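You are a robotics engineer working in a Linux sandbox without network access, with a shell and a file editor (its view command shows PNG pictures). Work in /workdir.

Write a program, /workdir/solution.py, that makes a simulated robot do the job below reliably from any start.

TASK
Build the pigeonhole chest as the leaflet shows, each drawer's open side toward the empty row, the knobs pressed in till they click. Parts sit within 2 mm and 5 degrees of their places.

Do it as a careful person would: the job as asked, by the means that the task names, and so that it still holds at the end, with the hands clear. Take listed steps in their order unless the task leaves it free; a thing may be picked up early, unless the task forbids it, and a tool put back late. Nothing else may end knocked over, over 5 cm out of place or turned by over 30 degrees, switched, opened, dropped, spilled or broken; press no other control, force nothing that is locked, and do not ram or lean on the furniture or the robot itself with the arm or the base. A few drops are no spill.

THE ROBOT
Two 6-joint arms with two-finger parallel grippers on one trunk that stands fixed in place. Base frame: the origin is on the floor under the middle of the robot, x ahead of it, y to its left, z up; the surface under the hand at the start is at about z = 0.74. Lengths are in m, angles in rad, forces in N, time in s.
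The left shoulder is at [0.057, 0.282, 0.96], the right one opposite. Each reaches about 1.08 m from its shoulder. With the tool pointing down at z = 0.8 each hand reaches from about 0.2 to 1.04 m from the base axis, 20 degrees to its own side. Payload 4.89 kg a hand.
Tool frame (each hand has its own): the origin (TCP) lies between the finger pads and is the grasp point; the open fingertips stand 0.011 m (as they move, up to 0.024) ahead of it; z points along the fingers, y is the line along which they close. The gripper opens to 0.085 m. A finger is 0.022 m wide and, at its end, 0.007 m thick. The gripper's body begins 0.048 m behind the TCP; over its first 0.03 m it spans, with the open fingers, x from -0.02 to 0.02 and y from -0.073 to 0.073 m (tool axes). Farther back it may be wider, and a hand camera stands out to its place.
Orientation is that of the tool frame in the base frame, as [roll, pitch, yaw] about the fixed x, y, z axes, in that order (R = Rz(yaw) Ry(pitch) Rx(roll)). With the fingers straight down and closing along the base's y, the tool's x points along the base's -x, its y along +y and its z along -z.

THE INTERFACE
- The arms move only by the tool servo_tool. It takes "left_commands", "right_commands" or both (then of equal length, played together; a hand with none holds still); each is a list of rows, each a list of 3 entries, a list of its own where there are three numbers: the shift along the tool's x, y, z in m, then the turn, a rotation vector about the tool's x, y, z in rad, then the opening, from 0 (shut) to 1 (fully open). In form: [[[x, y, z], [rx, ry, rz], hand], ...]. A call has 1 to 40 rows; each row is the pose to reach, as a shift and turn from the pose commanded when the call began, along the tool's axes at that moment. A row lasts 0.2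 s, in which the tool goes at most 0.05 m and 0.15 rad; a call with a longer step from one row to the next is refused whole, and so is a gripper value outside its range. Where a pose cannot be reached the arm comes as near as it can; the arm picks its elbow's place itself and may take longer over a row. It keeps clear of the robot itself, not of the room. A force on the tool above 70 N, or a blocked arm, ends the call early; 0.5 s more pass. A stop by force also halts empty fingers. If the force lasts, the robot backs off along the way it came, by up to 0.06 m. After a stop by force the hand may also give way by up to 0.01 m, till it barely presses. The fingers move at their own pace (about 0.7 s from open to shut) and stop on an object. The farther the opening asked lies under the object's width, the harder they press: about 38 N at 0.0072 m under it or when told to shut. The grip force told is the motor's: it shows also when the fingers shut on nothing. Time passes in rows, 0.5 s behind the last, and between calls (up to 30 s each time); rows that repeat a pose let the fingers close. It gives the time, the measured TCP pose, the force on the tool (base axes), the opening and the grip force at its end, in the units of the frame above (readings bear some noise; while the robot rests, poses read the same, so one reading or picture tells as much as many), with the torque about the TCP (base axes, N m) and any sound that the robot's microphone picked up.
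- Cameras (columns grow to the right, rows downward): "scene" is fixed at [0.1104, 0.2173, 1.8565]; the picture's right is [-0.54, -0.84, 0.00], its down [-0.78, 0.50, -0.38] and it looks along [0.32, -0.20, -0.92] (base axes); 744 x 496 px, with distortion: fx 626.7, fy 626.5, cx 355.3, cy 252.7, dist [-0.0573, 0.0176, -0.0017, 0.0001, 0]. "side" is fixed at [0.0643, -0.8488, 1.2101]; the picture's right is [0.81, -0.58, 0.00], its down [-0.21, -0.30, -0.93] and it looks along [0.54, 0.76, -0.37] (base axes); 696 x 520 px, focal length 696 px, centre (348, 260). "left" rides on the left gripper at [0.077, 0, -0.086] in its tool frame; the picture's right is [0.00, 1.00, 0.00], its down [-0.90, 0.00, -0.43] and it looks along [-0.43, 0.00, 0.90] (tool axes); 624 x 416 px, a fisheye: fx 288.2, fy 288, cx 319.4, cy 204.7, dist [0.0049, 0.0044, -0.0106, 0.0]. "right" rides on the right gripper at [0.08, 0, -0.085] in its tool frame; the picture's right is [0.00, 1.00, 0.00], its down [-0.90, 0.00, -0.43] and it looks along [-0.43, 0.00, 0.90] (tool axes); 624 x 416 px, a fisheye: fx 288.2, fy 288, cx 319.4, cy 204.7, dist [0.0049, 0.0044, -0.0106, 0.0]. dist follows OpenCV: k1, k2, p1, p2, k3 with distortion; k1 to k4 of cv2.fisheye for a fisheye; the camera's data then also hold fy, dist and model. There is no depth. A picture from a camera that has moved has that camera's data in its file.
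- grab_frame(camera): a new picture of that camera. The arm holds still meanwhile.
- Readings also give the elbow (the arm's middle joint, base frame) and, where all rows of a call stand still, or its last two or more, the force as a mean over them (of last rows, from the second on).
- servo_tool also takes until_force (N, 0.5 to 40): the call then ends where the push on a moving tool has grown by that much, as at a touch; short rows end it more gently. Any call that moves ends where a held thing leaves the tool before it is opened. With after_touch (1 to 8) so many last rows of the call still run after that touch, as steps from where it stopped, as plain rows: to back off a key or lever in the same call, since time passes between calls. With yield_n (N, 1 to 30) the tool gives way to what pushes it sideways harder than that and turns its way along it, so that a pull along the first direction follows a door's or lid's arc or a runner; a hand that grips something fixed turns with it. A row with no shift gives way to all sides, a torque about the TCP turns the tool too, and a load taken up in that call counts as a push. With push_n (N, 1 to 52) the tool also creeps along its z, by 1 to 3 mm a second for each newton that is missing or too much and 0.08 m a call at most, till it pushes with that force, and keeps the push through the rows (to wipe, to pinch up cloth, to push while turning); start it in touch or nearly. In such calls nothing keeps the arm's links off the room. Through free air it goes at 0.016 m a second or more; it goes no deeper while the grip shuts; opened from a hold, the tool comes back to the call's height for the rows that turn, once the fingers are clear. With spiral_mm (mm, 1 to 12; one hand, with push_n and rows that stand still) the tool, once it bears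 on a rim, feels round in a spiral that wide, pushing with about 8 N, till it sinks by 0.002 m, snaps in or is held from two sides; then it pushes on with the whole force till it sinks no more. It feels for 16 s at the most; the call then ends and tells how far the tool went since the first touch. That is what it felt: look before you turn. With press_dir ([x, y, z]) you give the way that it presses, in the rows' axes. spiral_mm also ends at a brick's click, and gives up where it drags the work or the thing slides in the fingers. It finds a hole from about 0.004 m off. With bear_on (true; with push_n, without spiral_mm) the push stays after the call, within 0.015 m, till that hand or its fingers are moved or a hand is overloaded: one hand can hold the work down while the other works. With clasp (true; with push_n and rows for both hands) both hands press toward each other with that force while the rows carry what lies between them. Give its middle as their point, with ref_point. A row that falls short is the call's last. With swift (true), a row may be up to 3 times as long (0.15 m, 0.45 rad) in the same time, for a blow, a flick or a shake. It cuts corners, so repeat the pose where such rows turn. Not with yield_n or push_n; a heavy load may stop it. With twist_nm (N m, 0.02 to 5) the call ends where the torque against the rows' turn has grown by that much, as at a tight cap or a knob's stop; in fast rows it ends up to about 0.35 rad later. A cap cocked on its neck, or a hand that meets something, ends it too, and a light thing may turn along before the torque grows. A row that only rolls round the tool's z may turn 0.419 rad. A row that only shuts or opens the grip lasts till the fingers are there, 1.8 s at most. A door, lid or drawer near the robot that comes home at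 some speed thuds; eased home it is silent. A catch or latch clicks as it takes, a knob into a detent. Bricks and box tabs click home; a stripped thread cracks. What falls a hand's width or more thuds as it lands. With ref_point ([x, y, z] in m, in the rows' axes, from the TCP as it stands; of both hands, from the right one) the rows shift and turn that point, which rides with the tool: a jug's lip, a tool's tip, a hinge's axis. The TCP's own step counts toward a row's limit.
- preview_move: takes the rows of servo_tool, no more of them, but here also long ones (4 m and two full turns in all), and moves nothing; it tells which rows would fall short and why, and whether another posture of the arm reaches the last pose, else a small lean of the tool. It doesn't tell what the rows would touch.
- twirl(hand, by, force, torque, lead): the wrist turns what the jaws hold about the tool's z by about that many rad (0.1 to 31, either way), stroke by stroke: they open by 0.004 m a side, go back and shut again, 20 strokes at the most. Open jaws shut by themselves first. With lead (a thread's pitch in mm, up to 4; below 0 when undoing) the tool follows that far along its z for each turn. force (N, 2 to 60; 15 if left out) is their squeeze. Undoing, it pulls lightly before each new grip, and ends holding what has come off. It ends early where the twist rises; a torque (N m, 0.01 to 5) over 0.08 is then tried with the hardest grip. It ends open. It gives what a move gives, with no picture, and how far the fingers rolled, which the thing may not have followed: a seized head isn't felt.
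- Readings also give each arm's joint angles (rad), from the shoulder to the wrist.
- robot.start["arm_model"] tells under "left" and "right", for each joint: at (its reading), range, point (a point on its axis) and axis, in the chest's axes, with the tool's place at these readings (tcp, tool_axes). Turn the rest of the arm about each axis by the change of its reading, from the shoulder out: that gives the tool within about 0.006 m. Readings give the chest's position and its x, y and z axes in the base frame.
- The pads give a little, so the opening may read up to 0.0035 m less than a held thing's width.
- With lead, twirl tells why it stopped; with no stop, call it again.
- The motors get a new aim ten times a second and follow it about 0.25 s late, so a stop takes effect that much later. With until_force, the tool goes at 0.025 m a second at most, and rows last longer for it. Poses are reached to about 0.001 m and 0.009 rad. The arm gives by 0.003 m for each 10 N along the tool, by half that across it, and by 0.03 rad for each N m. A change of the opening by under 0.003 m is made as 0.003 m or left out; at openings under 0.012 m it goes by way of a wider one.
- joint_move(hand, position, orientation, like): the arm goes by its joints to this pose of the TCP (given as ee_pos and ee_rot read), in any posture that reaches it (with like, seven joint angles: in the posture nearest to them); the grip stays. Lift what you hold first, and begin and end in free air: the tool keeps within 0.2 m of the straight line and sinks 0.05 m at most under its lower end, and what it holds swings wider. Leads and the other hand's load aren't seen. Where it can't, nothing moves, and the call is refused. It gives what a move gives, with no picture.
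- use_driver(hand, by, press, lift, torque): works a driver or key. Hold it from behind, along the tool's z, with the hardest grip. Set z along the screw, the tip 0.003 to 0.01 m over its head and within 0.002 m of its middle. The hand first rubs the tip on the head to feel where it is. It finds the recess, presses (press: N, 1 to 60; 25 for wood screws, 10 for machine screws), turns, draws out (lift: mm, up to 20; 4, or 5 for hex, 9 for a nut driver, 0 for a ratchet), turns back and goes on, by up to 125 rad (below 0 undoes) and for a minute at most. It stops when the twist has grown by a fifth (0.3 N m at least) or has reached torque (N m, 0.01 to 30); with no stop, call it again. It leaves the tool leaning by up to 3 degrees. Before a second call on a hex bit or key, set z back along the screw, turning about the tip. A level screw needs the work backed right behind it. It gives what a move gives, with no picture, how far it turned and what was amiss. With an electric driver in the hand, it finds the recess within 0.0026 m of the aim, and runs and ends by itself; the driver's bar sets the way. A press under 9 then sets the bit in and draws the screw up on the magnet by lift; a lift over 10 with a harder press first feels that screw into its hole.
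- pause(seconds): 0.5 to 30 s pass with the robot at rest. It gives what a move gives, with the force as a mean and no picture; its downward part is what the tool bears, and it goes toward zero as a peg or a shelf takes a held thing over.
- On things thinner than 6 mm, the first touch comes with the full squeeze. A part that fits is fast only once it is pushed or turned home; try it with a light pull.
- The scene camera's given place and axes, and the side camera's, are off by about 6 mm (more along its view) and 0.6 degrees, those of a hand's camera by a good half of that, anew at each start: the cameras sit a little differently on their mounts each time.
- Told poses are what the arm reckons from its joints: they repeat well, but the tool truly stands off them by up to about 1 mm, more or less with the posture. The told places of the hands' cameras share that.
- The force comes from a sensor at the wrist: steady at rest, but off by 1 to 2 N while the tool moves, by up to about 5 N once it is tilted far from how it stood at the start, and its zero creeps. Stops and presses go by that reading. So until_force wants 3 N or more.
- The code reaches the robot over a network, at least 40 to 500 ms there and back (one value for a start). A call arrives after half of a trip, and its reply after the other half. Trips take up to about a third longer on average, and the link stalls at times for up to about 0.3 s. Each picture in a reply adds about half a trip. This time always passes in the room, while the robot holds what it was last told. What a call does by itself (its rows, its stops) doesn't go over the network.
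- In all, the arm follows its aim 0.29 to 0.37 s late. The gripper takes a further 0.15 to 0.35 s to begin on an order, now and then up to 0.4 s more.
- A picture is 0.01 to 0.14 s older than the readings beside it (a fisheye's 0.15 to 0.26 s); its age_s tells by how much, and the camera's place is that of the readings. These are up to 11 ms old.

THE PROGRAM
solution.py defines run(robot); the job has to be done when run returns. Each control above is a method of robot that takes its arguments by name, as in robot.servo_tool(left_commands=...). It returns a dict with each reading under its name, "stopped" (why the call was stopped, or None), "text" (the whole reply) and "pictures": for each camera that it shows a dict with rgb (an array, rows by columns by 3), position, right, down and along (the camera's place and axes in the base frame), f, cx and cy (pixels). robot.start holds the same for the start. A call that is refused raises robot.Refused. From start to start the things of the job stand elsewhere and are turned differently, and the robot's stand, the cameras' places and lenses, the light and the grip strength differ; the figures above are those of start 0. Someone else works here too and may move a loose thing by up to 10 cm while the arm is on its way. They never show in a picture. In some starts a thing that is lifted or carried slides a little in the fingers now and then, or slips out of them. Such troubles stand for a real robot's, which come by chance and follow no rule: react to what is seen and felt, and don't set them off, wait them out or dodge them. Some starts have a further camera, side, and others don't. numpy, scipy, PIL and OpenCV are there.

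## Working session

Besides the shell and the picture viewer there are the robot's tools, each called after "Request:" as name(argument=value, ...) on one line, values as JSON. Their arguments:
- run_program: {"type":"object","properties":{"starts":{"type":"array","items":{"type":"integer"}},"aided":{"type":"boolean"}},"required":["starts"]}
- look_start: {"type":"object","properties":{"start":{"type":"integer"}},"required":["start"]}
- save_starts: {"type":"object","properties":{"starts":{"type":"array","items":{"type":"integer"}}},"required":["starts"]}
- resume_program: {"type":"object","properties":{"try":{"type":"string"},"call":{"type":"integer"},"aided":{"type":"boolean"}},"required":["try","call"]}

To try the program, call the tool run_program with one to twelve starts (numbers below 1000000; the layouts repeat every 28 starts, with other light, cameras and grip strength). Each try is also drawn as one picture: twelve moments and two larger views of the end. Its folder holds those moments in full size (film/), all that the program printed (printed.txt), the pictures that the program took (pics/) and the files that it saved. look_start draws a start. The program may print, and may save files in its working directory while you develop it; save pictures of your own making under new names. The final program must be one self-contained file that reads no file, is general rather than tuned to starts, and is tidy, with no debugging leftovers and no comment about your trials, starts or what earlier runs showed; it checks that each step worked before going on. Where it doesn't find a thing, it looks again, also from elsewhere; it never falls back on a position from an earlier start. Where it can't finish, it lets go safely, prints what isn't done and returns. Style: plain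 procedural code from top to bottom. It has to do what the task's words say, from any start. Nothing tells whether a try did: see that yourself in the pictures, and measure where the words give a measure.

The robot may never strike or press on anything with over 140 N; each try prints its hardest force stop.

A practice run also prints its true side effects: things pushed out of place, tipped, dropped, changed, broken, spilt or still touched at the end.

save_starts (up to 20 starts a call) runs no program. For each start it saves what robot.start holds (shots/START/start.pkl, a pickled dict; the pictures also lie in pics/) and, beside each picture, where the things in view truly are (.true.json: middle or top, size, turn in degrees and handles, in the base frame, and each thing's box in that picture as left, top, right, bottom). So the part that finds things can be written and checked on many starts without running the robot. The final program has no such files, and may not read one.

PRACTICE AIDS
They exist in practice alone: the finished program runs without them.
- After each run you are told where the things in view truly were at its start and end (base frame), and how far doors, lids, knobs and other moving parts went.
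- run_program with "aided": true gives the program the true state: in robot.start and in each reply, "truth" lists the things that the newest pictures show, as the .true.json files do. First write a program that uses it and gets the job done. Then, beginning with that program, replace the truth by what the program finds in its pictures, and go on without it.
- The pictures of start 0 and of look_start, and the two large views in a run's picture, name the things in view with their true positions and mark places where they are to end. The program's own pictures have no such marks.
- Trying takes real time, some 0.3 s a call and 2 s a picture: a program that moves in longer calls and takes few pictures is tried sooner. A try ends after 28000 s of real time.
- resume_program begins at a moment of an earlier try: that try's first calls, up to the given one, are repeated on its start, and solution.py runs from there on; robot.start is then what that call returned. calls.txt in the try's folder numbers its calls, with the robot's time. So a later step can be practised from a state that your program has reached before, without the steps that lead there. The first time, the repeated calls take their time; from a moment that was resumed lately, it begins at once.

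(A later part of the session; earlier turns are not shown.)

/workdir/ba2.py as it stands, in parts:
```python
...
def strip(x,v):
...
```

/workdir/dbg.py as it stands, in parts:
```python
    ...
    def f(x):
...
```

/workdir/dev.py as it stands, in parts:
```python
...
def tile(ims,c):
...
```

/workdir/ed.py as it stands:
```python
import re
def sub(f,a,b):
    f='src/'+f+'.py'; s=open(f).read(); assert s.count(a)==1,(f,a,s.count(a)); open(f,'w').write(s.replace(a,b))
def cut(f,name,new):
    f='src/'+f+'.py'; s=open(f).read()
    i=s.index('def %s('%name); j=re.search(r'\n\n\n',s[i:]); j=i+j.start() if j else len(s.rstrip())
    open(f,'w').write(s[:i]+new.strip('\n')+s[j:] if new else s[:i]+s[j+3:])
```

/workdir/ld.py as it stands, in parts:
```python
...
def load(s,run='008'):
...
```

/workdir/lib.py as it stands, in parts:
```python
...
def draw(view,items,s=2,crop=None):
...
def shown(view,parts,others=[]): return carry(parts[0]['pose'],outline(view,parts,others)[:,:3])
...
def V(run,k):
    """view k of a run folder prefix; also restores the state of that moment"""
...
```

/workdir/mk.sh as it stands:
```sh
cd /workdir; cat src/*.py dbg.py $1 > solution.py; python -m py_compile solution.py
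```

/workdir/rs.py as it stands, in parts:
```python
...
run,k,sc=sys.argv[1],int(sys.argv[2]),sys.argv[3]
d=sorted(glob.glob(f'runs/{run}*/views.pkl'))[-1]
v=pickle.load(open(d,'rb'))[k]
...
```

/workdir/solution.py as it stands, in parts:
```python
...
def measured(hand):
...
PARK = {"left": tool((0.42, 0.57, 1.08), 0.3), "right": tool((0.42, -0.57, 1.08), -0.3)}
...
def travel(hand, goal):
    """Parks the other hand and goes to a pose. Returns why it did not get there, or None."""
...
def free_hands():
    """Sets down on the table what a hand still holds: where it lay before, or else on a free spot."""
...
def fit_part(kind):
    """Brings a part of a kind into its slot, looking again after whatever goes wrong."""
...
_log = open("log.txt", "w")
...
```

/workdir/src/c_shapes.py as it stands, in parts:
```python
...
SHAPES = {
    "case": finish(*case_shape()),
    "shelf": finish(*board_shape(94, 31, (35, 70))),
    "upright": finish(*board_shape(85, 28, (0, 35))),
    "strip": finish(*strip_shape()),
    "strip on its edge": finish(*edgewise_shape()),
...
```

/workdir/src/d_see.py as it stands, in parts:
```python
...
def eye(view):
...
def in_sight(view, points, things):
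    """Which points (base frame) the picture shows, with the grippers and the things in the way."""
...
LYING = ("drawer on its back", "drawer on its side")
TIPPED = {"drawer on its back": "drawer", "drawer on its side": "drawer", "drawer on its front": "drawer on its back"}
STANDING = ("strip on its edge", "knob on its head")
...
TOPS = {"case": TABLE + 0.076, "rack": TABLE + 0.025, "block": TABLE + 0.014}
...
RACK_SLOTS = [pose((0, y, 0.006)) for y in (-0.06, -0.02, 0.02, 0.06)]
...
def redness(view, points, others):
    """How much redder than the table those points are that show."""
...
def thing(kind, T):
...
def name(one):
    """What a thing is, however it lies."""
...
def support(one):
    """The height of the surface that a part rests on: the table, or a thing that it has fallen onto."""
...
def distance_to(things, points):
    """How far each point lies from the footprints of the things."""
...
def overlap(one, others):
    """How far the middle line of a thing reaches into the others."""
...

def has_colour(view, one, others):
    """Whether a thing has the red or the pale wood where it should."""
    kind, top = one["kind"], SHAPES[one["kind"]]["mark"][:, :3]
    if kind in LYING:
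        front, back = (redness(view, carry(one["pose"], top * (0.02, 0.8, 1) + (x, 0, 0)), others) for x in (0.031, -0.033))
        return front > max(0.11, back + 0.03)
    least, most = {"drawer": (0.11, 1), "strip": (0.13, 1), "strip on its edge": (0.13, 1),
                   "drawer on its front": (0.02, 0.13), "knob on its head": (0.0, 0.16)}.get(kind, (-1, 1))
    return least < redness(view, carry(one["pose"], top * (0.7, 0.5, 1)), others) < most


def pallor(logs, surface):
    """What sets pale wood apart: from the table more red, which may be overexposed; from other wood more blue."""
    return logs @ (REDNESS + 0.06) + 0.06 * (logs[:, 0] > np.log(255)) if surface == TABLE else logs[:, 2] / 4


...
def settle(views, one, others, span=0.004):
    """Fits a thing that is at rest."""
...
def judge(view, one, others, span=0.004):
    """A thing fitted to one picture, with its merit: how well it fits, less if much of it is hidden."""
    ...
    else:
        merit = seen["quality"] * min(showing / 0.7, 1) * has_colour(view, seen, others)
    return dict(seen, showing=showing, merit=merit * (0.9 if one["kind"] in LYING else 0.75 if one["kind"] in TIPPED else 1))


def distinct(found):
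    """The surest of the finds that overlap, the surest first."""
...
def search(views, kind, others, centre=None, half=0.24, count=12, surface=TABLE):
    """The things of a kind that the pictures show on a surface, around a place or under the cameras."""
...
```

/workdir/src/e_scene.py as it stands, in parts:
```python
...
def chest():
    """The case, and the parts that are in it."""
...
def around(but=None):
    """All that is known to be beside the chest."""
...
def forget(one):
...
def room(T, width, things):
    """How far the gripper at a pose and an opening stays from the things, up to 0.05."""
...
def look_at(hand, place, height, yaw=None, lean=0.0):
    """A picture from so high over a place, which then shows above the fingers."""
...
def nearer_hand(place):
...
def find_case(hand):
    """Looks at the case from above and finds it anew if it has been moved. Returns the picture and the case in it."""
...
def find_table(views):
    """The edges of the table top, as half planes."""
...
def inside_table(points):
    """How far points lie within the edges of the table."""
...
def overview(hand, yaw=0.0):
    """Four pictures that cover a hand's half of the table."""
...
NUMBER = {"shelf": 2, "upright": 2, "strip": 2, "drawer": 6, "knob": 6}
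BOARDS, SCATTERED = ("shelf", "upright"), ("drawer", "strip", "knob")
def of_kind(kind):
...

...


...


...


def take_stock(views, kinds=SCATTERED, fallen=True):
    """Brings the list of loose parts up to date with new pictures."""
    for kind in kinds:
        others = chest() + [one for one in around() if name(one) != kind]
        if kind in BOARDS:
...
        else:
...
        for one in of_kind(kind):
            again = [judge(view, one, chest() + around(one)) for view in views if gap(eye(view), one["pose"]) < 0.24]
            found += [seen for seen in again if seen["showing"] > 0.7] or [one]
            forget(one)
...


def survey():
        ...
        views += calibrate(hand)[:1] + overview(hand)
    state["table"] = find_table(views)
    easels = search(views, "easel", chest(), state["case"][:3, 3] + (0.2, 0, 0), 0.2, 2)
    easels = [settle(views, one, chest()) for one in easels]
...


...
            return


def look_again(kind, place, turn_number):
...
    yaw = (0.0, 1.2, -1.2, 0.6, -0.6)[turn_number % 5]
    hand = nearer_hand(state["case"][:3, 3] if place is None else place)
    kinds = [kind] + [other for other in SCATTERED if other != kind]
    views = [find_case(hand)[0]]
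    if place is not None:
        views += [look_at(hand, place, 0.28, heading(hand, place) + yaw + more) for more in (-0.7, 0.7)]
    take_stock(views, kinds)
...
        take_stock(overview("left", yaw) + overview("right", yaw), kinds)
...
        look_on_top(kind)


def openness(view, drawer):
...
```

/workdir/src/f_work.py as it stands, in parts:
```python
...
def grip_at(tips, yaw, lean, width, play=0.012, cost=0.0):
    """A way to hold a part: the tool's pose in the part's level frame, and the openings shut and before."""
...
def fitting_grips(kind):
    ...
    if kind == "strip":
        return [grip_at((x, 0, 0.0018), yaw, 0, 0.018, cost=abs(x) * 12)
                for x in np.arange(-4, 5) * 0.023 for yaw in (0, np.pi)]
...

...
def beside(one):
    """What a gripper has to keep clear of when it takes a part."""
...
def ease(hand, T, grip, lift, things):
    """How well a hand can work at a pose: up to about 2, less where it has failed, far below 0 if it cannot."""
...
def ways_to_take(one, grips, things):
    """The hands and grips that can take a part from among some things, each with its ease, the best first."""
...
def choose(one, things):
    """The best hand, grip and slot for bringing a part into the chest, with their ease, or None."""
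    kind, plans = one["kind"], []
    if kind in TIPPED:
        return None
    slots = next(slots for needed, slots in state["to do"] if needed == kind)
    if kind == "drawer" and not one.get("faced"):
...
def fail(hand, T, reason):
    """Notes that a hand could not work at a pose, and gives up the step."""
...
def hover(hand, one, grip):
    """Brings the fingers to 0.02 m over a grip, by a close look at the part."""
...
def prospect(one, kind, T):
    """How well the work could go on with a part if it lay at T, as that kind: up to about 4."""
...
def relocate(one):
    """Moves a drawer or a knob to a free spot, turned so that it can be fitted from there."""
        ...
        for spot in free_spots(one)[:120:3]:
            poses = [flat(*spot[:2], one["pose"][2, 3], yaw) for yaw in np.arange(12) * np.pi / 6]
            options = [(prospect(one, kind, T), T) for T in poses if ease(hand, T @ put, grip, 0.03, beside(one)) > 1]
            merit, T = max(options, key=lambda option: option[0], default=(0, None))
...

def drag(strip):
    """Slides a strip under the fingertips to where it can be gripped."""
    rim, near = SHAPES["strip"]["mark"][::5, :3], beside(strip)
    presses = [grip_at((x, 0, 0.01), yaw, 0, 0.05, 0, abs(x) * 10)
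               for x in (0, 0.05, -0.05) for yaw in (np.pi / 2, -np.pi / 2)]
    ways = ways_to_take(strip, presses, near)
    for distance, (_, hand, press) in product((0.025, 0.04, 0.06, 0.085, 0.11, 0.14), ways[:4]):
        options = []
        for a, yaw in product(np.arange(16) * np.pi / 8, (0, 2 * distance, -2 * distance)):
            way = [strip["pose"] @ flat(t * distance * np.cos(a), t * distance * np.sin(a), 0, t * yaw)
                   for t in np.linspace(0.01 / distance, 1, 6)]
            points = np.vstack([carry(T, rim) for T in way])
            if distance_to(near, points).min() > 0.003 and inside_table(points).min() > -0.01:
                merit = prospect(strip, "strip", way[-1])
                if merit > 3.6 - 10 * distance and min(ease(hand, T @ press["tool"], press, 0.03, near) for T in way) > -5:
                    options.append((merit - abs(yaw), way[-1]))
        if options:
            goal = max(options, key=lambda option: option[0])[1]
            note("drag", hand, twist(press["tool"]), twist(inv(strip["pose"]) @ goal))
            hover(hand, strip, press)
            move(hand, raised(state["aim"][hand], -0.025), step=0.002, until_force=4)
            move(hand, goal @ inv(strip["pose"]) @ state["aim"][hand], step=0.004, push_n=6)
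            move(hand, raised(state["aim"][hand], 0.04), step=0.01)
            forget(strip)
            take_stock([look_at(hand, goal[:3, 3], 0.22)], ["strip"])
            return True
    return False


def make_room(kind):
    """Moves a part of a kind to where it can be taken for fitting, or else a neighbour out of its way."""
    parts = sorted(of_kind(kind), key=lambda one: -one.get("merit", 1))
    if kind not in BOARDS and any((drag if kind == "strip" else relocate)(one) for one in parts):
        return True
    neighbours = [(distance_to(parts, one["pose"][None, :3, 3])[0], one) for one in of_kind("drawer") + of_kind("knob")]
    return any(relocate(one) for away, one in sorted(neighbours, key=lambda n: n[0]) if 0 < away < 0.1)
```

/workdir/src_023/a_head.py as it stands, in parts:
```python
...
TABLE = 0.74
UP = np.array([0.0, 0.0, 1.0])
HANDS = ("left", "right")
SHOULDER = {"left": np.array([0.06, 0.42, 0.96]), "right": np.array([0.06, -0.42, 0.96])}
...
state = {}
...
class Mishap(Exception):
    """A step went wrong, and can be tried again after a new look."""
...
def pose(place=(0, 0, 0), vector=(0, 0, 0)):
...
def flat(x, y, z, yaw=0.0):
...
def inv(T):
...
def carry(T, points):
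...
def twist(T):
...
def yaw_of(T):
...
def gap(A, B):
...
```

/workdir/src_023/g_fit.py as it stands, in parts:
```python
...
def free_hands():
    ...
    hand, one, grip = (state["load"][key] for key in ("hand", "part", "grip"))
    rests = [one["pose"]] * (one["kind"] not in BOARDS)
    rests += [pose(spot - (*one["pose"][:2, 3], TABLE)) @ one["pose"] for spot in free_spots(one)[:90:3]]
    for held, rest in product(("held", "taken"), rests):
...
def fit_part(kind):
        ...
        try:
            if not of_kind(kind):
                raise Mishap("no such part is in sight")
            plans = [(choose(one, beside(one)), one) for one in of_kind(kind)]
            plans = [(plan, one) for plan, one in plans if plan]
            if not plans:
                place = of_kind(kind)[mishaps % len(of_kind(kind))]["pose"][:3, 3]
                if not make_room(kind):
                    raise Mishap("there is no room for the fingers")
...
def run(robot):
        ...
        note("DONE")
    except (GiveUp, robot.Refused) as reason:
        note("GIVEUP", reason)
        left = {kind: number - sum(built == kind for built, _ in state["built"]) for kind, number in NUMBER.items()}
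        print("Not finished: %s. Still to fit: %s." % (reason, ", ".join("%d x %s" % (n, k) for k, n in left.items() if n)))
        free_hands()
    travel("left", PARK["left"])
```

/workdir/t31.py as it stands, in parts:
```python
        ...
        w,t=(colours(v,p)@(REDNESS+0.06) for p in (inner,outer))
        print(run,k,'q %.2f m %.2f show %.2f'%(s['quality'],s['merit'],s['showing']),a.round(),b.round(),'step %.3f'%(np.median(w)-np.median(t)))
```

```bash
cd /workdir && python - <<'E'
from ed import *
cut('e_scene','take_stock','''
def shapes_of(kind):
    return [shape for shape in SHAPES if shape.split()[0] == kind]


def still_wanted(kind):
    return NUMBER[kind] - sum(built == kind for built, _ in state["built"])


def unaccounted(kind):
    """Whether a part of a kind is neither in the chest nor surely seen elsewhere."""
    return sum(one.get("merit", 1) > 0.55 for one in of_kind(kind)) < still_wanted(kind)


def take_stock(views, kinds=SCATTERED, fallen=True):
    """Brings the list of loose parts up to date with new pictures."""
    for kind in kinds:
        others = chest() + [one for one in around() if name(one) != kind]
        if kind in BOARDS:
            slots = [state["fixed"][-1]["pose"] @ T for T in RACK_SLOTS]
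            found = [judge(view, thing(kind, T), others) for view in views for T in slots]
        else:
            found = [one for shape in (shapes_of(kind) if fallen else [kind])
                     for one in search(views, shape, others, count={"knob": 25, "drawer": 12}.get(shape, 6))
                     if inside_table(one["pose"][None, :3, 3])[0] > -0.05]
        for one in of_kind(kind):
            again = [judge(view, one, chest() + around(one)) for view in views if gap(eye(view), one["pose"]) < 0.24]
            found += [seen for seen in again if seen["showing"] > 0.7] or [one]
            forget(one)
        if still_wanted(kind): note("stock", kind, still_wanted(kind), *["%.2f%s(%.0f,%.0f)" % (f["merit"], f["kind"].partition("its")[2], *1000 * f["pose"][:2, 3]) for f in distinct(found)[:still_wanted(kind) + 2]])
        state["loose"] += distinct(found)[:still_wanted(kind)]
''')
cut('e_scene','look_again','''
def look_on_top(kind):
    """Searches the tops of the chest, the block and the rack for a part that has fallen there."""
    for base in [one for one in chest() + state["fixed"] if one["kind"] in TOPS]:
        place = np.r_[base["pose"][:2, 3], TOPS[base["kind"]]]
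        hand, others = nearer_hand(place), chest() + [one for one in around() if name(one) != kind]
        views = [look_at(hand, place, 0.22, heading(hand, place) + yaw) for yaw in (-0.8, 0.8)]
        found = [settle(views, one, others) for shape in shapes_of(kind)
                 for one in search(views, shape, others, place, 0.11, 8, place[2])]
        note("on top", base["kind"], *["%.2f%s(%.0f,%.0f)" % (f["quality"], f["kind"].partition("its")[2], *1000 * f["pose"][:2, 3]) for f in found])
        found = [dict(one, merit=one["quality"] + 0.15) for one in found if one["quality"] > 0.45]
        parts = distinct(of_kind(kind) + found)[:still_wanted(kind)]
        state["loose"] = [one for one in state["loose"] if name(one) != kind] + parts
        if not unaccounted(kind):
            return


def look_again(kind, place, turn_number):
    """New pictures, from other sides each time: of a place, and of everything while a part is unaccounted for."""
    yaw = (0.0, 1.2, -1.2, 0.6, -0.6)[turn_number % 5]
    hand = nearer_hand(state["case"][:3, 3] if place is None else place)
    kinds = [kind] + [other for other in SCATTERED if other != kind]
    views = [find_case(hand)[0]]
    if place is not None:
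        views += [look_at(hand, place, 0.28, heading(hand, place) + yaw + more) for more in (-0.7, 0.7)]
    take_stock(views, kinds)
    if turn_number % 3 == 2 or unaccounted(kind):
        take_stock(overview("left", yaw) + overview("right", yaw), kinds)
    if kind in SCATTERED and unaccounted(kind):
        look_on_top(kind)
''')
E
grep -n "merit" src/*.py | grep -v "^src/d_see" | cut -c1-170
```

```text
src/e_scene.py:270:    return sum(one.get("merit", 1) > 0.55 for one in of_kind(kind)) < still_wanted(kind)
src/e_scene.py:288:        if still_wanted(kind): note("stock", kind, still_wanted(kind), *["%.2f%s(%.0f,%.0f)" % (f["merit"], f["kind"].partition("its")[2], *1000 * f["p
src/e_scene.py:320:        found = [dict(one, merit=one["quality"] + 0.15) for one in found if one["quality"] > 0.45]
src/f_work.py:104:    merit = np.minimum(free, 0.11) - 0.05 * np.linalg.norm(points - one["pose"][:3, 3], axis=1)
src/f_work.py:105:    return [points[k] for k in np.argsort(-merit) if free[k] > 0.065]
src/f_work.py:135:    note("hover", one["kind"], seen["quality"], seen["merit"], seen["showing"], twist(inv(one["pose"]) @ seen["pose"]))
src/f_work.py:136:    if seen["merit"] < 0.35 and seen["quality"] < (0.5 if one["kind"] == "knob" else 0.35):
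src/f_work.py:206:            merit, T = max(options, key=lambda option: option[0], default=(0, None))
src/f_work.py:207:            if merit > 2.8:
src/f_work.py:229:                merit = prospect(strip, "strip", way[-1])
src/f_work.py:230:                if merit > 3.6 - 10 * distance and min(ease(hand, T @ press["tool"], press, 0.03, near) for T in way) > -5:
src/f_work.py:231:                    options.append((merit - abs(yaw), way[-1]))
src/f_work.py:247:    parts = sorted(of_kind(kind), key=lambda one: -one.get("merit", 1))
src/g_fit.py:224:                plans, key=lambda p: p[0][0] + 2 * min(p[1].get("merit", 1), 0.7) + 9 * p[1].get("faced", 0))
```

```bash
cd /workdir && python - <<'E'
from ed import *
sub('f_work','''    if kind in TIPPED:
        return None
    slots''','''    if kind not in NUMBER:
        return None
    slots''')
sub('f_work','(x, 0, 0.0018), yaw','(x, 0, 0.0022), yaw')
sub('f_work','''            poses = [flat(*spot[:2], one["pose"][2, 3], yaw) for yaw in np.arange(12) * np.pi / 6]
''','''            poses = [flat(*spot + UP * (one["pose"][2, 3] - support(one)), k * np.pi / 6) for k in range(12)]
''')
cut('f_work','drag','''
def drag(strip):
    """Slides a strip under the fingertips to where it can be gripped."""
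    rim, near = SHAPES["strip"]["mark"][::5, :3], beside(strip)
    presses = [grip_at((x, y, 0.01 + 0.01 * abs(lean)), yaw, lean, 0.05, 0, 10 * abs(x) + 150 * abs(y) + 5 * abs(lean))
               for x, y, lean, yaw in product((0, 0.05, -0.05), (0, 0.005, -0.005), (0, 0.22, -0.22), QUARTERS[1::2])]
    ways = ways_to_take(strip, presses, near)
    for distance, (_, hand, press) in product((0.025, 0.04, 0.06, 0.085, 0.11, 0.14), ways[:4]):
        options = []
        for a, yaw in product(np.arange(16) * np.pi / 8, (0, 2 * distance, -2 * distance)):
            way = [strip["pose"] @ flat(t * distance * np.cos(a), t * distance * np.sin(a), 0, t * yaw)
                   for t in np.linspace(0.01 / distance, 1, 6)]
            points = np.vstack([carry(T, rim) for T in way])
            if distance_to(near, points).min() > 0.003 and inside_table(points).min() > -0.01:
                merit = prospect(strip, "strip", way[-1])
                if merit > 3.6 - 10 * distance and all(ease(hand, T @ press["tool"], press, 0.03, near) > -5 for T in way):
                    options.append((merit - abs(yaw), way[-1]))
        if options:
            goal = max(options, key=lambda option: option[0])[1]
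            note("drag", hand, twist(press["tool"]), twist(inv(strip["pose"]) @ goal))
            hover(hand, strip, press)
            move(hand, raised(state["aim"][hand], -0.028), step=0.002, until_force=4)
            T = state["aim"][hand]
            move(hand, goal @ inv(strip["pose"]) @ T, step=0.004, push_n=6, press_dir=(-UP @ T[:3, :3]).tolist())
            move(hand, raised(state["aim"][hand], 0.04), step=0.01)
            forget(strip)
            take_stock([look_at(hand, goal[:3, 3], 0.22)], ["strip"])
            if any(gap(one["pose"], strip["pose"]) < 0.008 for one in of_kind("strip")):
                fail(hand, T, "the strip did not slide")
            return True
    return False


def push_over(one):
    """Lays flat a strip that stands on its edge or a knob that stands on its head, with the shut fingers."""
    if name(one) == "strip":
        places = [flat(x, 0, 0.0135, yaw) for x in (0, 0.04, -0.04) for yaw in QUARTERS[1::2]]
    else:
        places = [flat(0, 0, 0.0225, k * np.pi / 6) for k in range(12)]
    pushes = [grip_at(carry(T, (0.022, 0, 0)), yaw_of(T), 0, 0, 0, 20 * abs(T[0, 3])) for T in places]
    for _, hand, push in ways_to_take(one, pushes, beside(one)):
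        T = level_frame(one["pose"]) @ push["tool"]
        stroke = pose(0.028 * T[:3, 0] + 0.005 * UP)
        fallen = thing(one["kind"], stroke @ one["pose"])
        if room(stroke @ T, 0, beside(one)) > 0.002 and overlap(fallen, beside(one)) < -0.005:
            note("push over", one["kind"], hand, twist(one["pose"]), twist(push["tool"]))
            hover(hand, one, push)
            if move(hand, raised(state["aim"][hand], -0.02), step=0.003, until_force=4):
                fail(hand, T, "something is in the way")
            move(hand, stroke @ state["aim"][hand], step=0.002, until_force=5, rest=2)
            move(hand, raised(state["aim"][hand], 0.04), step=0.01)
            forget(one)
            look_again(name(one), fallen["pose"][:3, 3], 0)
            return True
    return False
''')
cut('f_work','make_room','''
def make_room(parts):
    """Lays or moves one of the parts so that it can be taken for fitting, or else a neighbour out of its way."""
    for one in sorted(parts, key=lambda one: -one.get("merit", 1)):
        remedy = push_over if one["kind"] in STANDING else drag if one["kind"] == "strip" else relocate
        if one["kind"] not in BOARDS and remedy(one):
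            return True
    neighbours = [(distance_to(parts, one["pose"][None, :3, 3])[0], one)
                  for one in of_kind("drawer") + of_kind("knob") if one["kind"] not in STANDING]
    return any(relocate(one) for away, one in sorted(neighbours, key=lambda n: n[0]) if 0 < away < 0.1)
''')
sub('a_head','''HANDS = (''','''QUARTERS = np.arange(4) * np.pi / 2
HANDS = (''')
sub('g_fit','''    rests = [one["pose"]] * (one["kind"] not in BOARDS)
    rests += [pose(spot - (*one["pose"][:2, 3], TABLE)) @''','''    rests = [one["pose"]] * (one["kind"] not in BOARDS and support(one) == TABLE)
    rests += [pose(spot - (*one["pose"][:2, 3], support(one))) @''')
sub('g_fit','''            if not of_kind(kind):
                raise Mishap("no such part is in sight")
            plans = [(choose(one, beside(one)), one) for one in of_kind(kind)]
''','''            on_chest = [one for one in of_kind(kind) if support(one) == TOPS["case"]]
            parts = on_chest if on_chest and mishaps < 8 else of_kind(kind)
            if not parts:
                raise Mishap("no such part is in sight")
            plans = [(choose(one, beside(one)), one) for one in parts]
''')
sub('g_fit','''                place = of_kind(kind)[mishaps % len(of_kind(kind))]["pose"][:3, 3]
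                if not make_room(kind):''','''                place = parts[mishaps % len(parts)]["pose"][:3, 3]
                if not make_room(parts):''')
sub('g_fit','''    except (GiveUp, robot.Refused) as reason:
        note("GIVEUP", reason)
        left = {kind: number - sum(built == kind for built, _ in state["built"]) for kind, number in NUMBER.items()}
        print("Not finished: %s. Still to fit: %s." % (reason, ", ".join("%d x %s" % (n, k) for k, n in left.items() if n)))
''','''    except Exception as reason:
        note("GIVEUP", reason, _tb.format_exc()[-400:] * (not isinstance(reason, GiveUp)))
        left = ", ".join("%d x %s" % (still_wanted(kind), kind) for kind in NUMBER if still_wanted(kind))
        print("Not finished: %s. Still to fit: %s." % (reason, left))
''')
sub('e_scene','''    state["table"] = find_table(views)
''','''    state["table"] = np.vstack([find_table(views), (1, 0, -state["case"][0, 3] - 0.36)])
''')
E
cat > t36.py <<'E'
# STANDING shapes against normal pictures: merit of true shape vs standing shape, and false finds
from lib import *
import lib,re
for run in sys.argv[1:]:
    log=open(glob.glob(f'runs/{run}/log.txt')[0]).read()
    ks=[int(m) for m in re.findall(r'v(\d+) stock knob 6',log)]
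    for kind,k1 in (('strip',ks[0]),('knob',ks[1] if len(ks)>1 else ks[0])):
        idx=[5,6,7,8,14,15,16,17] if kind=='strip' and k1==17 else range(k1-7,k1+1)
        views=[V(run+'/',k) for k in idx]; V(run+'/',k1+1)
        others=chest()+[o for o in around() if name(o)!=kind]; out=[]
        real=of_kind(kind)
        sh=shapes_of(kind)[1]
        fs=search(views,sh,others,count=6)
        for f in fs[:5]:
            d=[(gap(f['pose'],r['pose']),r['merit']) for r in real]; d=min(d)
            out.append('%.2f'%f['merit']+('[real %.2f]'%d[1] if d[0]<0.03 else '(%.0f,%.0f%s)'%(*1000*f['pose'][:2,3],' off' if inside_table(f['pose'][None,:3,3])[0]<-0.05 else '')))
        print(run,sh,' '.join(out),'| least real %.2f'%min(r['merit'] for r in real),flush=True)
E
python t36.py 023_start152 023_start153 023_start154 023_start155 023_start156 023_start157 > o1.txt 2>&1 & python t36.py 023_start158 023_start159 023_start160 023_start161 023_start162 023_start163 > o2.txt 2>&1; wait; cat o1.txt o2.txt
```

```text
Traceback (most recent call last):
  File "/workdir/t36.py", line 9, in <module>
    views=[V(run+'/',k) for k in idx]; V(run+'/',k1+1)
           ~^^^^^^^^^^^
  File "/workdir/lib.py", line 37, in V
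    f=sorted(glob.glob(f'/workdir/runs/{run}*/views.pkl'))[-1]; _cache.clear(); _cache[run]=pickle.load(open(f,'rb'))
      ~~~~~~~~~~~~~~~~~~~~~~~~~~~~~~~~~~~~~~~~~~~~~~~~~~~~^^^^
IndexError: list index out of range
Traceback (most recent call last):
  File "/workdir/t36.py", line 9, in <module>
    views=[V(run+'/',k) for k in idx]; V(run+'/',k1+1)
           ~^^^^^^^^^^^
  File "/workdir/lib.py", line 37, in V
    f=sorted(glob.glob(f'/workdir/runs/{run}*/views.pkl'))[-1]; _cache.clear(); _cache[run]=pickle.load(open(f,'rb'))
      ~~~~~~~~~~~~~~~~~~~~~~~~~~~~~~~~~~~~~~~~~~~~~~~~~~~~^^^^
IndexError: list index out of range
```

```bash
cd /workdir && sed -i "s#f=sorted(glob.glob(f'/workdir/runs/{run}\*/views.pkl'))\[-1\]#f=(glob.glob(f'/workdir/runs/{run}/views.pkl') or sorted(glob.glob(f'/workdir/runs/{run}*/views.pkl')))[-1]#" lib.py && sed -i "s#d=sorted(glob.glob(f'runs/{run}\*/views.pkl'))\[-1\]#d=(glob.glob(f'runs/{run}/views.pkl') or sorted(glob.glob(f'runs/{run}*/views.pkl')))[-1]#" rs.py && sed -i "s#run+'/'#run#g" t36.py && (python t36.py 023_start152 023_start153 023_start154 023_start155 023_start156 023_start157 > o1.txt 2>&1 & python t36.py 023_start158 023_start159 023_start160 023_start161 023_start162 023_start163 > o2.txt 2>&1; wait; cat o1.txt o2.txt)
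```

```text
023_start152 strip on its edge 0.74(725,-594) 0.65[real 0.95] 0.55(842,100) 0.50[real 0.96] 0.50[real 0.95] | least real 0.95
023_start152 knob on its head  | least real 0.82
023_start153 strip on its edge 0.63(842,-150) 0.58[real 0.93] 0.43(857,-643) 0.38[real 0.98] | least real 0.93
023_start153 knob on its head  | least real 0.74
023_start154 strip on its edge 0.66[real 0.93] 0.55(686,-24) 0.45(788,-336) 0.41[real 0.78] 0.38(297,111) | least real 0.78
023_start154 knob on its head 0.41(585,-245) | least real 0.80
023_start155 strip on its edge 0.84(677,67) 0.65[real 0.93] 0.60[real 0.86] 0.55(607,-642) 0.46(535,-162) | least real 0.86
023_start155 knob on its head  | least real 0.78
023_start156 strip on its edge 0.55(729,58) 0.54(708,-545) 0.50[real 0.95] 0.49(875,-165) 0.41(397,-255) | least real 0.94
023_start156 knob on its head  | least real 0.87
023_start157 strip on its edge 0.68[real 0.95] 0.63(473,-496) 0.56[real 0.98] 0.39(348,-157) 0.36(717,-502) | least real 0.95
023_start157 knob on its head  | least real 0.84
023_start158 strip on its edge 0.73(782,139) 0.58[real 0.85] 0.49[real 0.81] 0.41(294,6) 0.39(295,-498) | least real 0.81
023_start158 knob on its head  | least real 0.82
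023_start159 strip on its edge 0.69(711,-643) 0.55(794,49) 0.49[real 0.95] 0.47[real 0.95] 0.43[real 0.97] | least real 0.95
023_start159 knob on its head  | least real 0.83
023_start160 strip on its edge 0.65[real 0.96] 0.59(670,-168) 0.55[real 0.72] 0.54(842,-108) 0.44(750,-643) | least real 0.72
023_start160 knob on its head  | least real 0.79
023_start161 strip on its edge 0.59[real 0.89] 0.57[real 0.98] 0.51(714,-592) 0.51(892,-121) 0.40(500,148) | least real 0.89
023_start161 knob on its head  | least real 0.89
023_start162 strip on its edge 0.66(745,92) 0.63(680,-595) 0.54[real 0.88] 0.50[real 1.00] 0.40(345,-270) | least real 0.88
023_start162 knob on its head  | least real 0.82
023_start163 strip on its edge 0.67[real 0.95] 0.62(744,101) 0.60[real 0.97] 0.52(615,-592) 0.40(347,200) | least real 0.95
023_start163 knob on its head  | least real 0.91
```

```bash
cd /workdir && cat > t37.py <<'E'
from lib import *
import lib,re
ims=[]
for run in sys.argv[1:]:
    views=[V(run,k) for k in [5,6,7,8,14,15,16,17]]; V(run,18)
    others=chest()+[o for o in around() if name(o)!='strip']; real=of_kind('strip')
    fs=sorted([(f['merit'],k,f) for k,v in enumerate(views) for f in search([v],'strip on its edge',others,count=6) if min(gap(f['pose'],r['pose']) for r in real)>0.03 and inside_table(f['pose'][None,:3,3])[0]>-0.05],key=lambda a:-a[0])
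    for m,k,f in fs[:2]:
        im=draw(views[k],[(shown(views[k],[f],others),(0,255,0))],s=2,crop=30); s=380/max(im.shape[:2]); im=cv2.resize(im,None,fx=s,fy=s); im=cv2.copyMakeBorder(im,0,381-im.shape[0],0,381-im.shape[1],0)
        cv2.putText(im,'%.2f show %.2f'%(m,f['showing']),(5,20),0,0.6,(0,255,255),2); ims.append(im)
cv2.imwrite('v/a.png',tile(ims,4))
E
python t37.py 023_start152 023_start155 023_start158 023_start162
```

```text
(no output)
```

View /workdir/v/a.png

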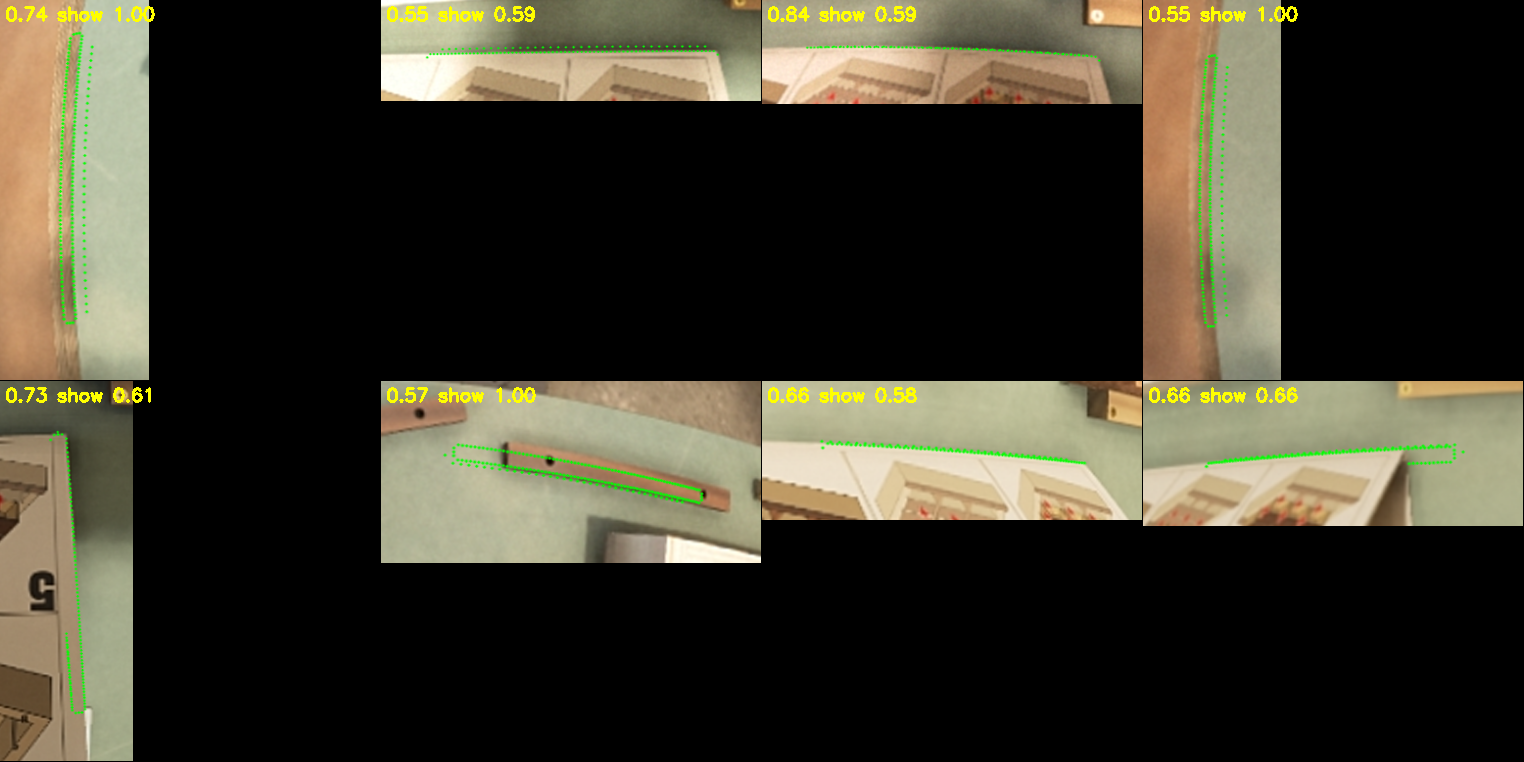

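```bash
cd /workdir && python - <<'E'
from ed import *
cut('d_see','has_colour','''
def has_colour(view, one, others):
    """Whether a thing has the red or the pale wood where it should, and a strip on its edge bare table beside it."""
    kind, T, top = one["kind"], one["pose"], SHAPES[one["kind"]]["mark"][:, :3]
    if kind in LYING:
        front, back = (redness(view, carry(T, top * (0.02, 0.8, 1) + (x, 0, 0)), others) for x in (0.031, -0.033))
        return front > max(0.11, back + 0.03)
    if kind == "strip on its edge" and support(one) == TABLE:
        for flank in (carry(T, top * (0.9, 0, 0) + (0, y, 0)) for y in (-0.027, 0.027)):
            if in_sight(view, flank, others).mean() < 0.4 or redness(view, flank, others) > 0.08:
                return False
    least, most = {"drawer": (0.11, 1), "strip": (0.13, 1), "strip on its edge": (0.13, 1),
                   "drawer on its front": (0.02, 0.13), "knob on its head": (0.0, 0.16)}.get(kind, (-1, 1))
    return least < redness(view, carry(T, top * (0.7, 0.5, 1)), others) < most
''')
sub('d_see','''    return dict(seen, showing=showing, merit=merit * (0.9 if one["kind"] in LYING else 0.75 if one["kind"] in TIPPED else 1))''',
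'''    doubt = {"drawer on its front": 0.75}.get(one["kind"], 1 if one["kind"] == name(one) else 0.9)
    return dict(seen, showing=showing, merit=merit * doubt)''')
E
(python t36.py 023_start152 023_start153 023_start154 023_start155 023_start156 023_start157 > o1.txt 2>&1 & python t36.py 023_start158 023_start159 023_start160 023_start161 023_start162 023_start163 > o2.txt 2>&1; wait; cat o1.txt o2.txt | grep strip); python t35.py
```

```text
023_start152 strip on its edge 0.59[real 0.95] 0.45[real 0.96] 0.45[real 0.95] | least real 0.95
023_start153 strip on its edge 0.52[real 0.93] | least real 0.93
023_start154 strip on its edge 0.59[real 0.93] 0.37[real 0.78] | least real 0.78
023_start155 strip on its edge 0.59[real 0.93] 0.54[real 0.86] | least real 0.86
023_start156 strip on its edge 0.45[real 0.95] | least real 0.94
023_start157 strip on its edge 0.61[real 0.95] 0.51[real 0.98] | least real 0.95
023_start158 strip on its edge 0.52[real 0.85] 0.44[real 0.81] | least real 0.81
023_start159 strip on its edge 0.42[real 0.95] 0.38[real 0.97] | least real 0.95
023_start160 strip on its edge 0.58[real 0.96] 0.50[real 0.72] | least real 0.72
023_start161 strip on its edge 0.53[real 0.89] 0.51[real 0.98] 0.35(644,-296) | least real 0.89
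023_start162 strip on its edge 0.49[real 0.88] 0.45[real 1.00] | least real 0.88
023_start163 strip on its edge 0.60[real 0.95] 0.54[real 0.97] | least real 0.95
024_start6 353 knob block 0.5s 0.87/q0.84(462,283,764) 0.41/q0.45 head(462,282,754)
024_start6 363 knob block 0.7s 0.81/q0.52(461,284,764)
024_start6 344 knob rack 0.6s 0.92/q0.80(652,248,775) 0.42/q0.21(552,220,775) 0.42/q0.18(591,221,775)
024_start6 344 knob case 0.5s 0.54/q0.33(516,100,825) 0.47/q0.04(649,100,827)
024_start6 332 knob rack 0.6s 0.56/q0.52(654,246,775) 0.42/q0.22(656,318,775) 0.41/q0.20(618,318,775) 0.40/q0.18(592,317,775)
024_start6 332 knob case 0.6s 0.53/q0.32(651,103,826)
024_start5 178 strip case 0.8s 0.67/q0.67(551,64,816)
024_start5 169 strip case 0.8s 0.89/q0.89(551,65,816) 0.51/q0.57 edge(551,70,816)
024_start0 287 drawer case 2.0s 0.53/q0.59 back(613,-19,816) 0.47/q0.52 side(609,-23,816) 0.42/q0.42(550,-28,816) 0.38/q0.38(585,-28,816)
024_start0 309 drawer case 1.9s 0.53/q0.59 back(614,-19,816) 0.47/q0.47(584,113,816) 0.37/q0.37(551,112,816) 0.37/q0.37(604,-5,816)
024_start0 319 drawer case 1.9s 0.51/q0.57 back(612,-20,816) 0.48/q0.48(538,102,816) 0.43/q0.43(587,103,816)
024_start10 323 knob 0.79/q0.55(616,305,750)
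024_start10 323 knob on its head 0.64/q0.71 head(622,339,740)
024_start10 292 knob 0.70/q0.65(616,305,750)
024_start10 292 knob on its head 0.59/q0.65 head(622,339,740)
024_start9 186 strip 0.48/q0.48(320,-77,740) 0.40/q0.40(525,-75,740)
024_start9 186 strip on its edge 0.83/q0.92 edge(520,-84,740)
024_start9 188 strip 
024_start9 188 strip on its edge 0.66/q0.74 edge(520,-84,740)
```

```bash
cd /workdir && for s in 9 5 8 11 0 1 2 6 10; do echo == $s; grep -E "DROPPED|slipped" runs/024_start$s/log.txt | cut -c1-110 | tail -4; grep -E "no such part" runs/024_start$s/log.txt | head -1;  done
```

```text
== 9
 467 v59 DROPPED strip 5 [0.54 0.01 0.93] from [0.53 -0.04 0.74] case [0.69 -0.08 0.74]
 470 v59 MISHAP the part slipped out of the fingers
 533 v63 DROPPED strip 5 [0.56 0.02 0.93] from [0.55 -0.04 0.74] case [0.69 -0.08 0.74]
 536 v63 MISHAP the part slipped out of the fingers
== 5
 485 v50 DROPPED strip 9 [0.55 0.06 0.93] from [0.36 0.07 0.74] case [0.57 0.06 0.74]
 489 v50 MISHAP the part slipped out of the fingers
 554 v54 DROPPED strip 5 [0.43 -0.09 0.93] from [0.41 -0.16 0.74] case [0.57 0.06 0.74]
 558 v54 MISHAP the part slipped out of the fingers
1393 v127 MISHAP no such part is in sight
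== 8
 762 v80 DROPPED strip 3 [0.44 0.23 0.89] from [0.44 0.16 0.74] case [0.58 0.09 0.74]
 765 v80 MISHAP the part slipped out of the fingers
 834 v84 DROPPED strip 6 [0.51 0.22 0.93] from [0.44 0.17 0.74] case [0.58 0.09 0.74]
 837 v84 MISHAP the part slipped out of the fingers
== 11
 471 v56 DROPPED strip 7 [0.60 -0.01 0.93] from [0.49 -0.00 0.74] case [0.71 -0.02 0.74]
 474 v56 MISHAP the part slipped out of the fingers
 534 v60 DROPPED strip 9 [0.55 -0.33 0.93] from [0.49 -0.41 0.74] case [0.71 -0.02 0.74]
 537 v60 MISHAP the part slipped out of the fingers
== 0
1353 v127 DROPPED drawer 23 [0.55 -0.01 0.93] from [0.45 -0.18 0.74] case [0.60 0.06 0.74]
1356 v127 MISHAP the part slipped out of the fingers
1742 v163 DROPPED drawer on its back 4 [0.63 -0.12 0.93] from [0.64 -0.09 0.74] case [0.60 0.06 0.74]
1746 v163 MISHAP the part slipped out of the fingers
2100 v200 MISHAP no such part is in sight
== 1
1201 v117 DROPPED drawer 15 [0.69 -0.34 0.93] from [0.67 -0.50 0.74] case [0.67 -0.05 0.74]
1204 v117 MISHAP the part slipped out of the fingers
1413 v136 DROPPED drawer 8 [0.67 -0.39 0.93] from [0.66 -0.45 0.74] case [0.67 -0.05 0.74]
1416 v136 MISHAP the part slipped out of the fingers
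== 2
1051 v134 DROPPED drawer 11 [0.46 -0.03 0.93] from [0.36 -0.05 0.74] case [0.52 0.05 0.74]
1054 v134 MISHAP the part slipped out of the fingers
1332 v160 MISHAP no such part is in sight
== 6
1543 v166 DROPPED knob 4 [0.57 0.47 0.83] from [0.55 0.57 0.75] case [0.58 -0.00 0.74]
1546 v166 MISHAP the part slipped out of the fingers
1678 v174 DROPPED knob 16 [0.66 0.22 0.85] from [0.84 0.33 0.75] case [0.58 -0.00 0.74]
1681 v174 MISHAP the part slipped out of the fingers
2041 v208 MISHAP no such part is in sight
== 10
1899 v212 DROPPED knob 12 [0.55 0.25 0.83] from [0.46 0.31 0.75] case [0.68 0.07 0.74]
1902 v212 MISHAP the part slipped out of the fingers
2029 v223 DROPPED knob 13 [0.78 0.53 0.83] from [0.78 0.49 0.75] case [0.68 0.07 0.74]
2032 v223 MISHAP the part slipped out of the fingers
```

```bash
cd /workdir && cat > rs2.py <<'E'
"""python rs2.py RUN:VIEW ... : builds a solution.py that resumes from any of those views, till the kind at hand is done"""
import sys,pickle,glob,os
states=[]
for a in sys.argv[1:]:
    run,k=a.split(':'); k=int(k)
    v=pickle.load(open(f'runs/{run}/views.pkl','rb'))[k]
    calls=[l for l in open(f'runs/{run}/calls.txt') if 'grab_frame' in l and 'scene' not in l]
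    states.append(v['state']); print(run,'call',calls[k][:70].strip())
open('_res.py','w').write('''
_STATES=%r
def build():
    robot=state["robot"]
    S=min(map(_pk.loads,_STATES),key=lambda s:sum(gap(s["aim"][h],measured(h)) for h in HANDS))
    state.update(S); state["robot"]=robot
    state["table"] = np.vstack([state["table"], (1, 0, -state["case"][0, 3] - 0.36)])
    kind=state["to do"][0][0]
    look_again(kind,None,0)
    while state["to do"] and state["to do"][0][0]==kind:
        fit_part(kind)
        state["to do"].pop(0)
def run(robot):
    state.update(robot=robot, read=robot.pause(seconds=0.5), heard="")
    try:
        try:
            build(); note("DONE")
        except (GiveUp, robot.Refused) as reason:
            note("GIVEUP", reason); free_hands()
        travel("left", PARK["left"])
    except Exception:
        note("CRASH"); _tb.print_exc(file=_log); _log.flush(); print("CRASH")
    finally:
        _pk.dump(_views, open("views.pkl", "wb"))
''' % states)
os.system('sh mk.sh _res.py')
E
grep -m3 -n "grab_frame" runs/024_start9/calls.txt | cut -c1-200; grep -c "scene" runs/024_start9/calls.txt; python rs2.py 024_start9:64 024_start5:55 024_start3:59 024_start12:60 024_start0:128 024_start2:135 024_start6:175 024_start10:224 024_start8:85 024_start11:61 024_start1:137
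```

```text
3:3 7.1 s grab_frame
5:5 10.8 s grab_frame
7:7 15.2 s grab_frame
0
024_start9 call 194 522.3 s grab_frame
024_start5 call 166 542.5 s grab_frame
024_start3 call 176 525.9 s grab_frame
024_start12 call 186 533.2 s grab_frame
024_start0 call 422 1313.3 s grab_frame
024_start2 call 398 1054.1 s grab_frame
024_start6 call 553 1555.2 s grab_frame
024_start10 call 668 1945.8 s grab_frame
024_start8 call 248 784.7 s grab_frame
024_start11 call 181 523.2 s grab_frame
024_start1 call 413 1319.8 s grab_frame
```

```bash
cd /workdir && python - <<'E'
s=open('rs2.py').read()
s=s.replace("    states.append(","    k+=sum(' DROPPED' in l and int(l.split(' v')[1].split()[0])<k for l in open(f'runs/{run}/log.txt'))\n    states.append(")
open('rs2.py','w').write(s)
E
python rs2.py 024_start9:64 024_start5:55 024_start3:59 024_start12:60 024_start0:128 024_start2:135 024_start6:175 024_start10:224 024_start8:85 024_start11:61 024_start1:137
```

```text
024_start9 call 205 544.9 s grab_frame
024_start5 call 177 569.2 s grab_frame
024_start3 call 178 529.4 s grab_frame
024_start12 call 196 551.0 s grab_frame
024_start0 call 438 1366.8 s grab_frame
024_start2 call 400 1056.8 s grab_frame
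024_start6 call 591 1684.6 s grab_frame
024_start10 call 706 2036.6 s grab_frame
024_start8 call 262 847.4 s grab_frame
024_start11 call 191 540.8 s grab_frame
024_start1 call 443 1419.2 s grab_frame
```

Request:
resume_program(try="024_start9", call=205)

```text
start 9: the program ran to its end; ended at 748 s after 63 calls; force stops 0; side effects: none; picture: runs/025_start9/film.png
truly, at the start (base frame, m): pigeonhole case middle [0.69, -0.081, 0.782], turned -83.0 degrees; slotted shelf middle [0.66, 0.17, 0.781], turned -90.0 degrees; slotted shelf middle [0.7, 0.17, 0.781], turned -90.0 degrees; slotted upright middle [0.74, 0.17, 0.781], turned -90.0 degrees; slotted upright middle [0.78, 0.17, 0.781], turned -90.0 degrees; small drawer middle [0.799, -0.417, 0.775], turned -94.0 degrees; small drawer middle [0.56, -0.548, 0.775], turned 135.0 degrees; small drawer middle [0.765, -0.623, 0.775], turned 143.0 degrees; small drawer middle [0.668, -0.272, 0.775], turned 12.0 degrees; small drawer middle [0.677, -0.421, 0.775], turned -105.0 degrees; small drawer middle [0.561, -0.252, 0.775], turned 89.0 degrees; edge strip middle [0.531, -0.039, 0.745], turned -78.0 degrees; edge strip middle [0.488, -0.326, 0.745], turned -96.0 degrees; maple knob middle [0.679, 0.344, 0.75], turned 120.0 degrees; maple knob middle [0.609, 0.068, 0.75], turned 3.0 degrees; maple knob middle [0.54, 0.348, 0.75], turned -32.0 degrees
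truly, at the end (base frame, m): pigeonhole case middle [0.69, -0.082, 0.782], turned -83.0 degrees; slotted shelf middle [0.718, -0.079, 0.781], turned -83.0 degrees; slotted shelf middle [0.662, -0.086, 0.781], turned -83.0 degrees; slotted upright middle [0.693, -0.113, 0.781], turned 7.0 degrees; slotted upright middle [0.686, -0.051, 0.781], turned 7.0 degrees; small drawer middle [0.799, -0.417, 0.775], turned -94.0 degrees; small drawer middle [0.56, -0.548, 0.775], turned 135.0 degrees; small drawer middle [0.765, -0.623, 0.775], turned 143.0 degrees; small drawer middle [0.668, -0.272, 0.775], turned 12.0 degrees; small drawer middle [0.677, -0.421, 0.775], turned -105.0 degrees; small drawer middle [0.561, -0.252, 0.775], turned 89.0 degrees; edge strip middle [0.601, -0.093, 0.821], turned -83.0 degrees; edge strip middle [0.779, -0.071, 0.821], turned -83.0 degrees; maple knob middle [0.679, 0.344, 0.75], turned 120.0 degrees; maple knob middle [0.609, 0.068, 0.75], turned 3.0 degrees; maple knob middle [0.54, 0.348, 0.75], turned -32.0 degrees
```

Request:
resume_program(try="024_start5", call=177)

```text
start 5: the program ran to its end; ended at 879 s after 91 calls; force stops 0; side effects: none; picture: runs/026_start5/film.png
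truly, at the start (base frame, m): pigeonhole case middle [0.568, 0.058, 0.782], turned -90.0 degrees; slotted shelf middle [0.56, 0.32, 0.781], turned -90.0 degrees; slotted shelf middle [0.6, 0.32, 0.781], turned -90.0 degrees; slotted upright middle [0.64, 0.32, 0.781], turned -90.0 degrees; slotted upright middle [0.68, 0.32, 0.781], turned -90.0 degrees; small drawer middle [0.613, -0.16, 0.775], turned -161.0 degrees; small drawer middle [0.445, -0.455, 0.775], turned -75.0 degrees; small drawer middle [0.494, -0.153, 0.775], turned -98.0 degrees; small drawer middle [0.544, -0.267, 0.775], turned -146.0 degrees; small drawer middle [0.733, -0.234, 0.775], turned -33.0 degrees; small drawer middle [0.596, -0.37, 0.775], turned -151.0 degrees; edge strip middle [0.362, 0.077, 0.745], turned -86.0 degrees; edge strip middle [0.411, -0.158, 0.745], turned -74.0 degrees; maple knob middle [0.434, 0.162, 0.75], turned 98.0 degrees; maple knob middle [0.639, 0.205, 0.75], turned 125.0 degrees; maple knob middle [0.423, 0.006, 0.75], turned -37.0 degrees
truly, at the end (base frame, m): pigeonhole case middle [0.568, 0.058, 0.782], turned -90.0 degrees; slotted shelf middle [0.596, 0.058, 0.781], turned 90.0 degrees; slotted shelf middle [0.54, 0.058, 0.781], turned 90.0 degrees; slotted upright middle [0.567, 0.027, 0.781], turned 180.0 degrees; slotted upright middle [0.568, 0.089, 0.781], turned 180.0 degrees; small drawer middle [0.613, -0.16, 0.775], turned -161.0 degrees; small drawer middle [0.445, -0.455, 0.775], turned -75.0 degrees; small drawer middle [0.494, -0.153, 0.775], turned -98.0 degrees; small drawer middle [0.544, -0.267, 0.775], turned -146.0 degrees; small drawer middle [0.733, -0.234, 0.775], turned -33.0 degrees; small drawer middle [0.596, -0.37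, 0.775], turned -151.0 degrees; edge strip middle [0.658, 0.057, 0.821], turned -90.0 degrees; edge strip middle [0.478, 0.058, 0.821], turned -90.0 degrees; maple knob middle [0.434, 0.162, 0.75], turned 98.0 degrees; maple knob middle [0.639, 0.205, 0.75], turned 125.0 degrees; maple knob middle [0.423, 0.006, 0.75], turned -37.0 degrees
```

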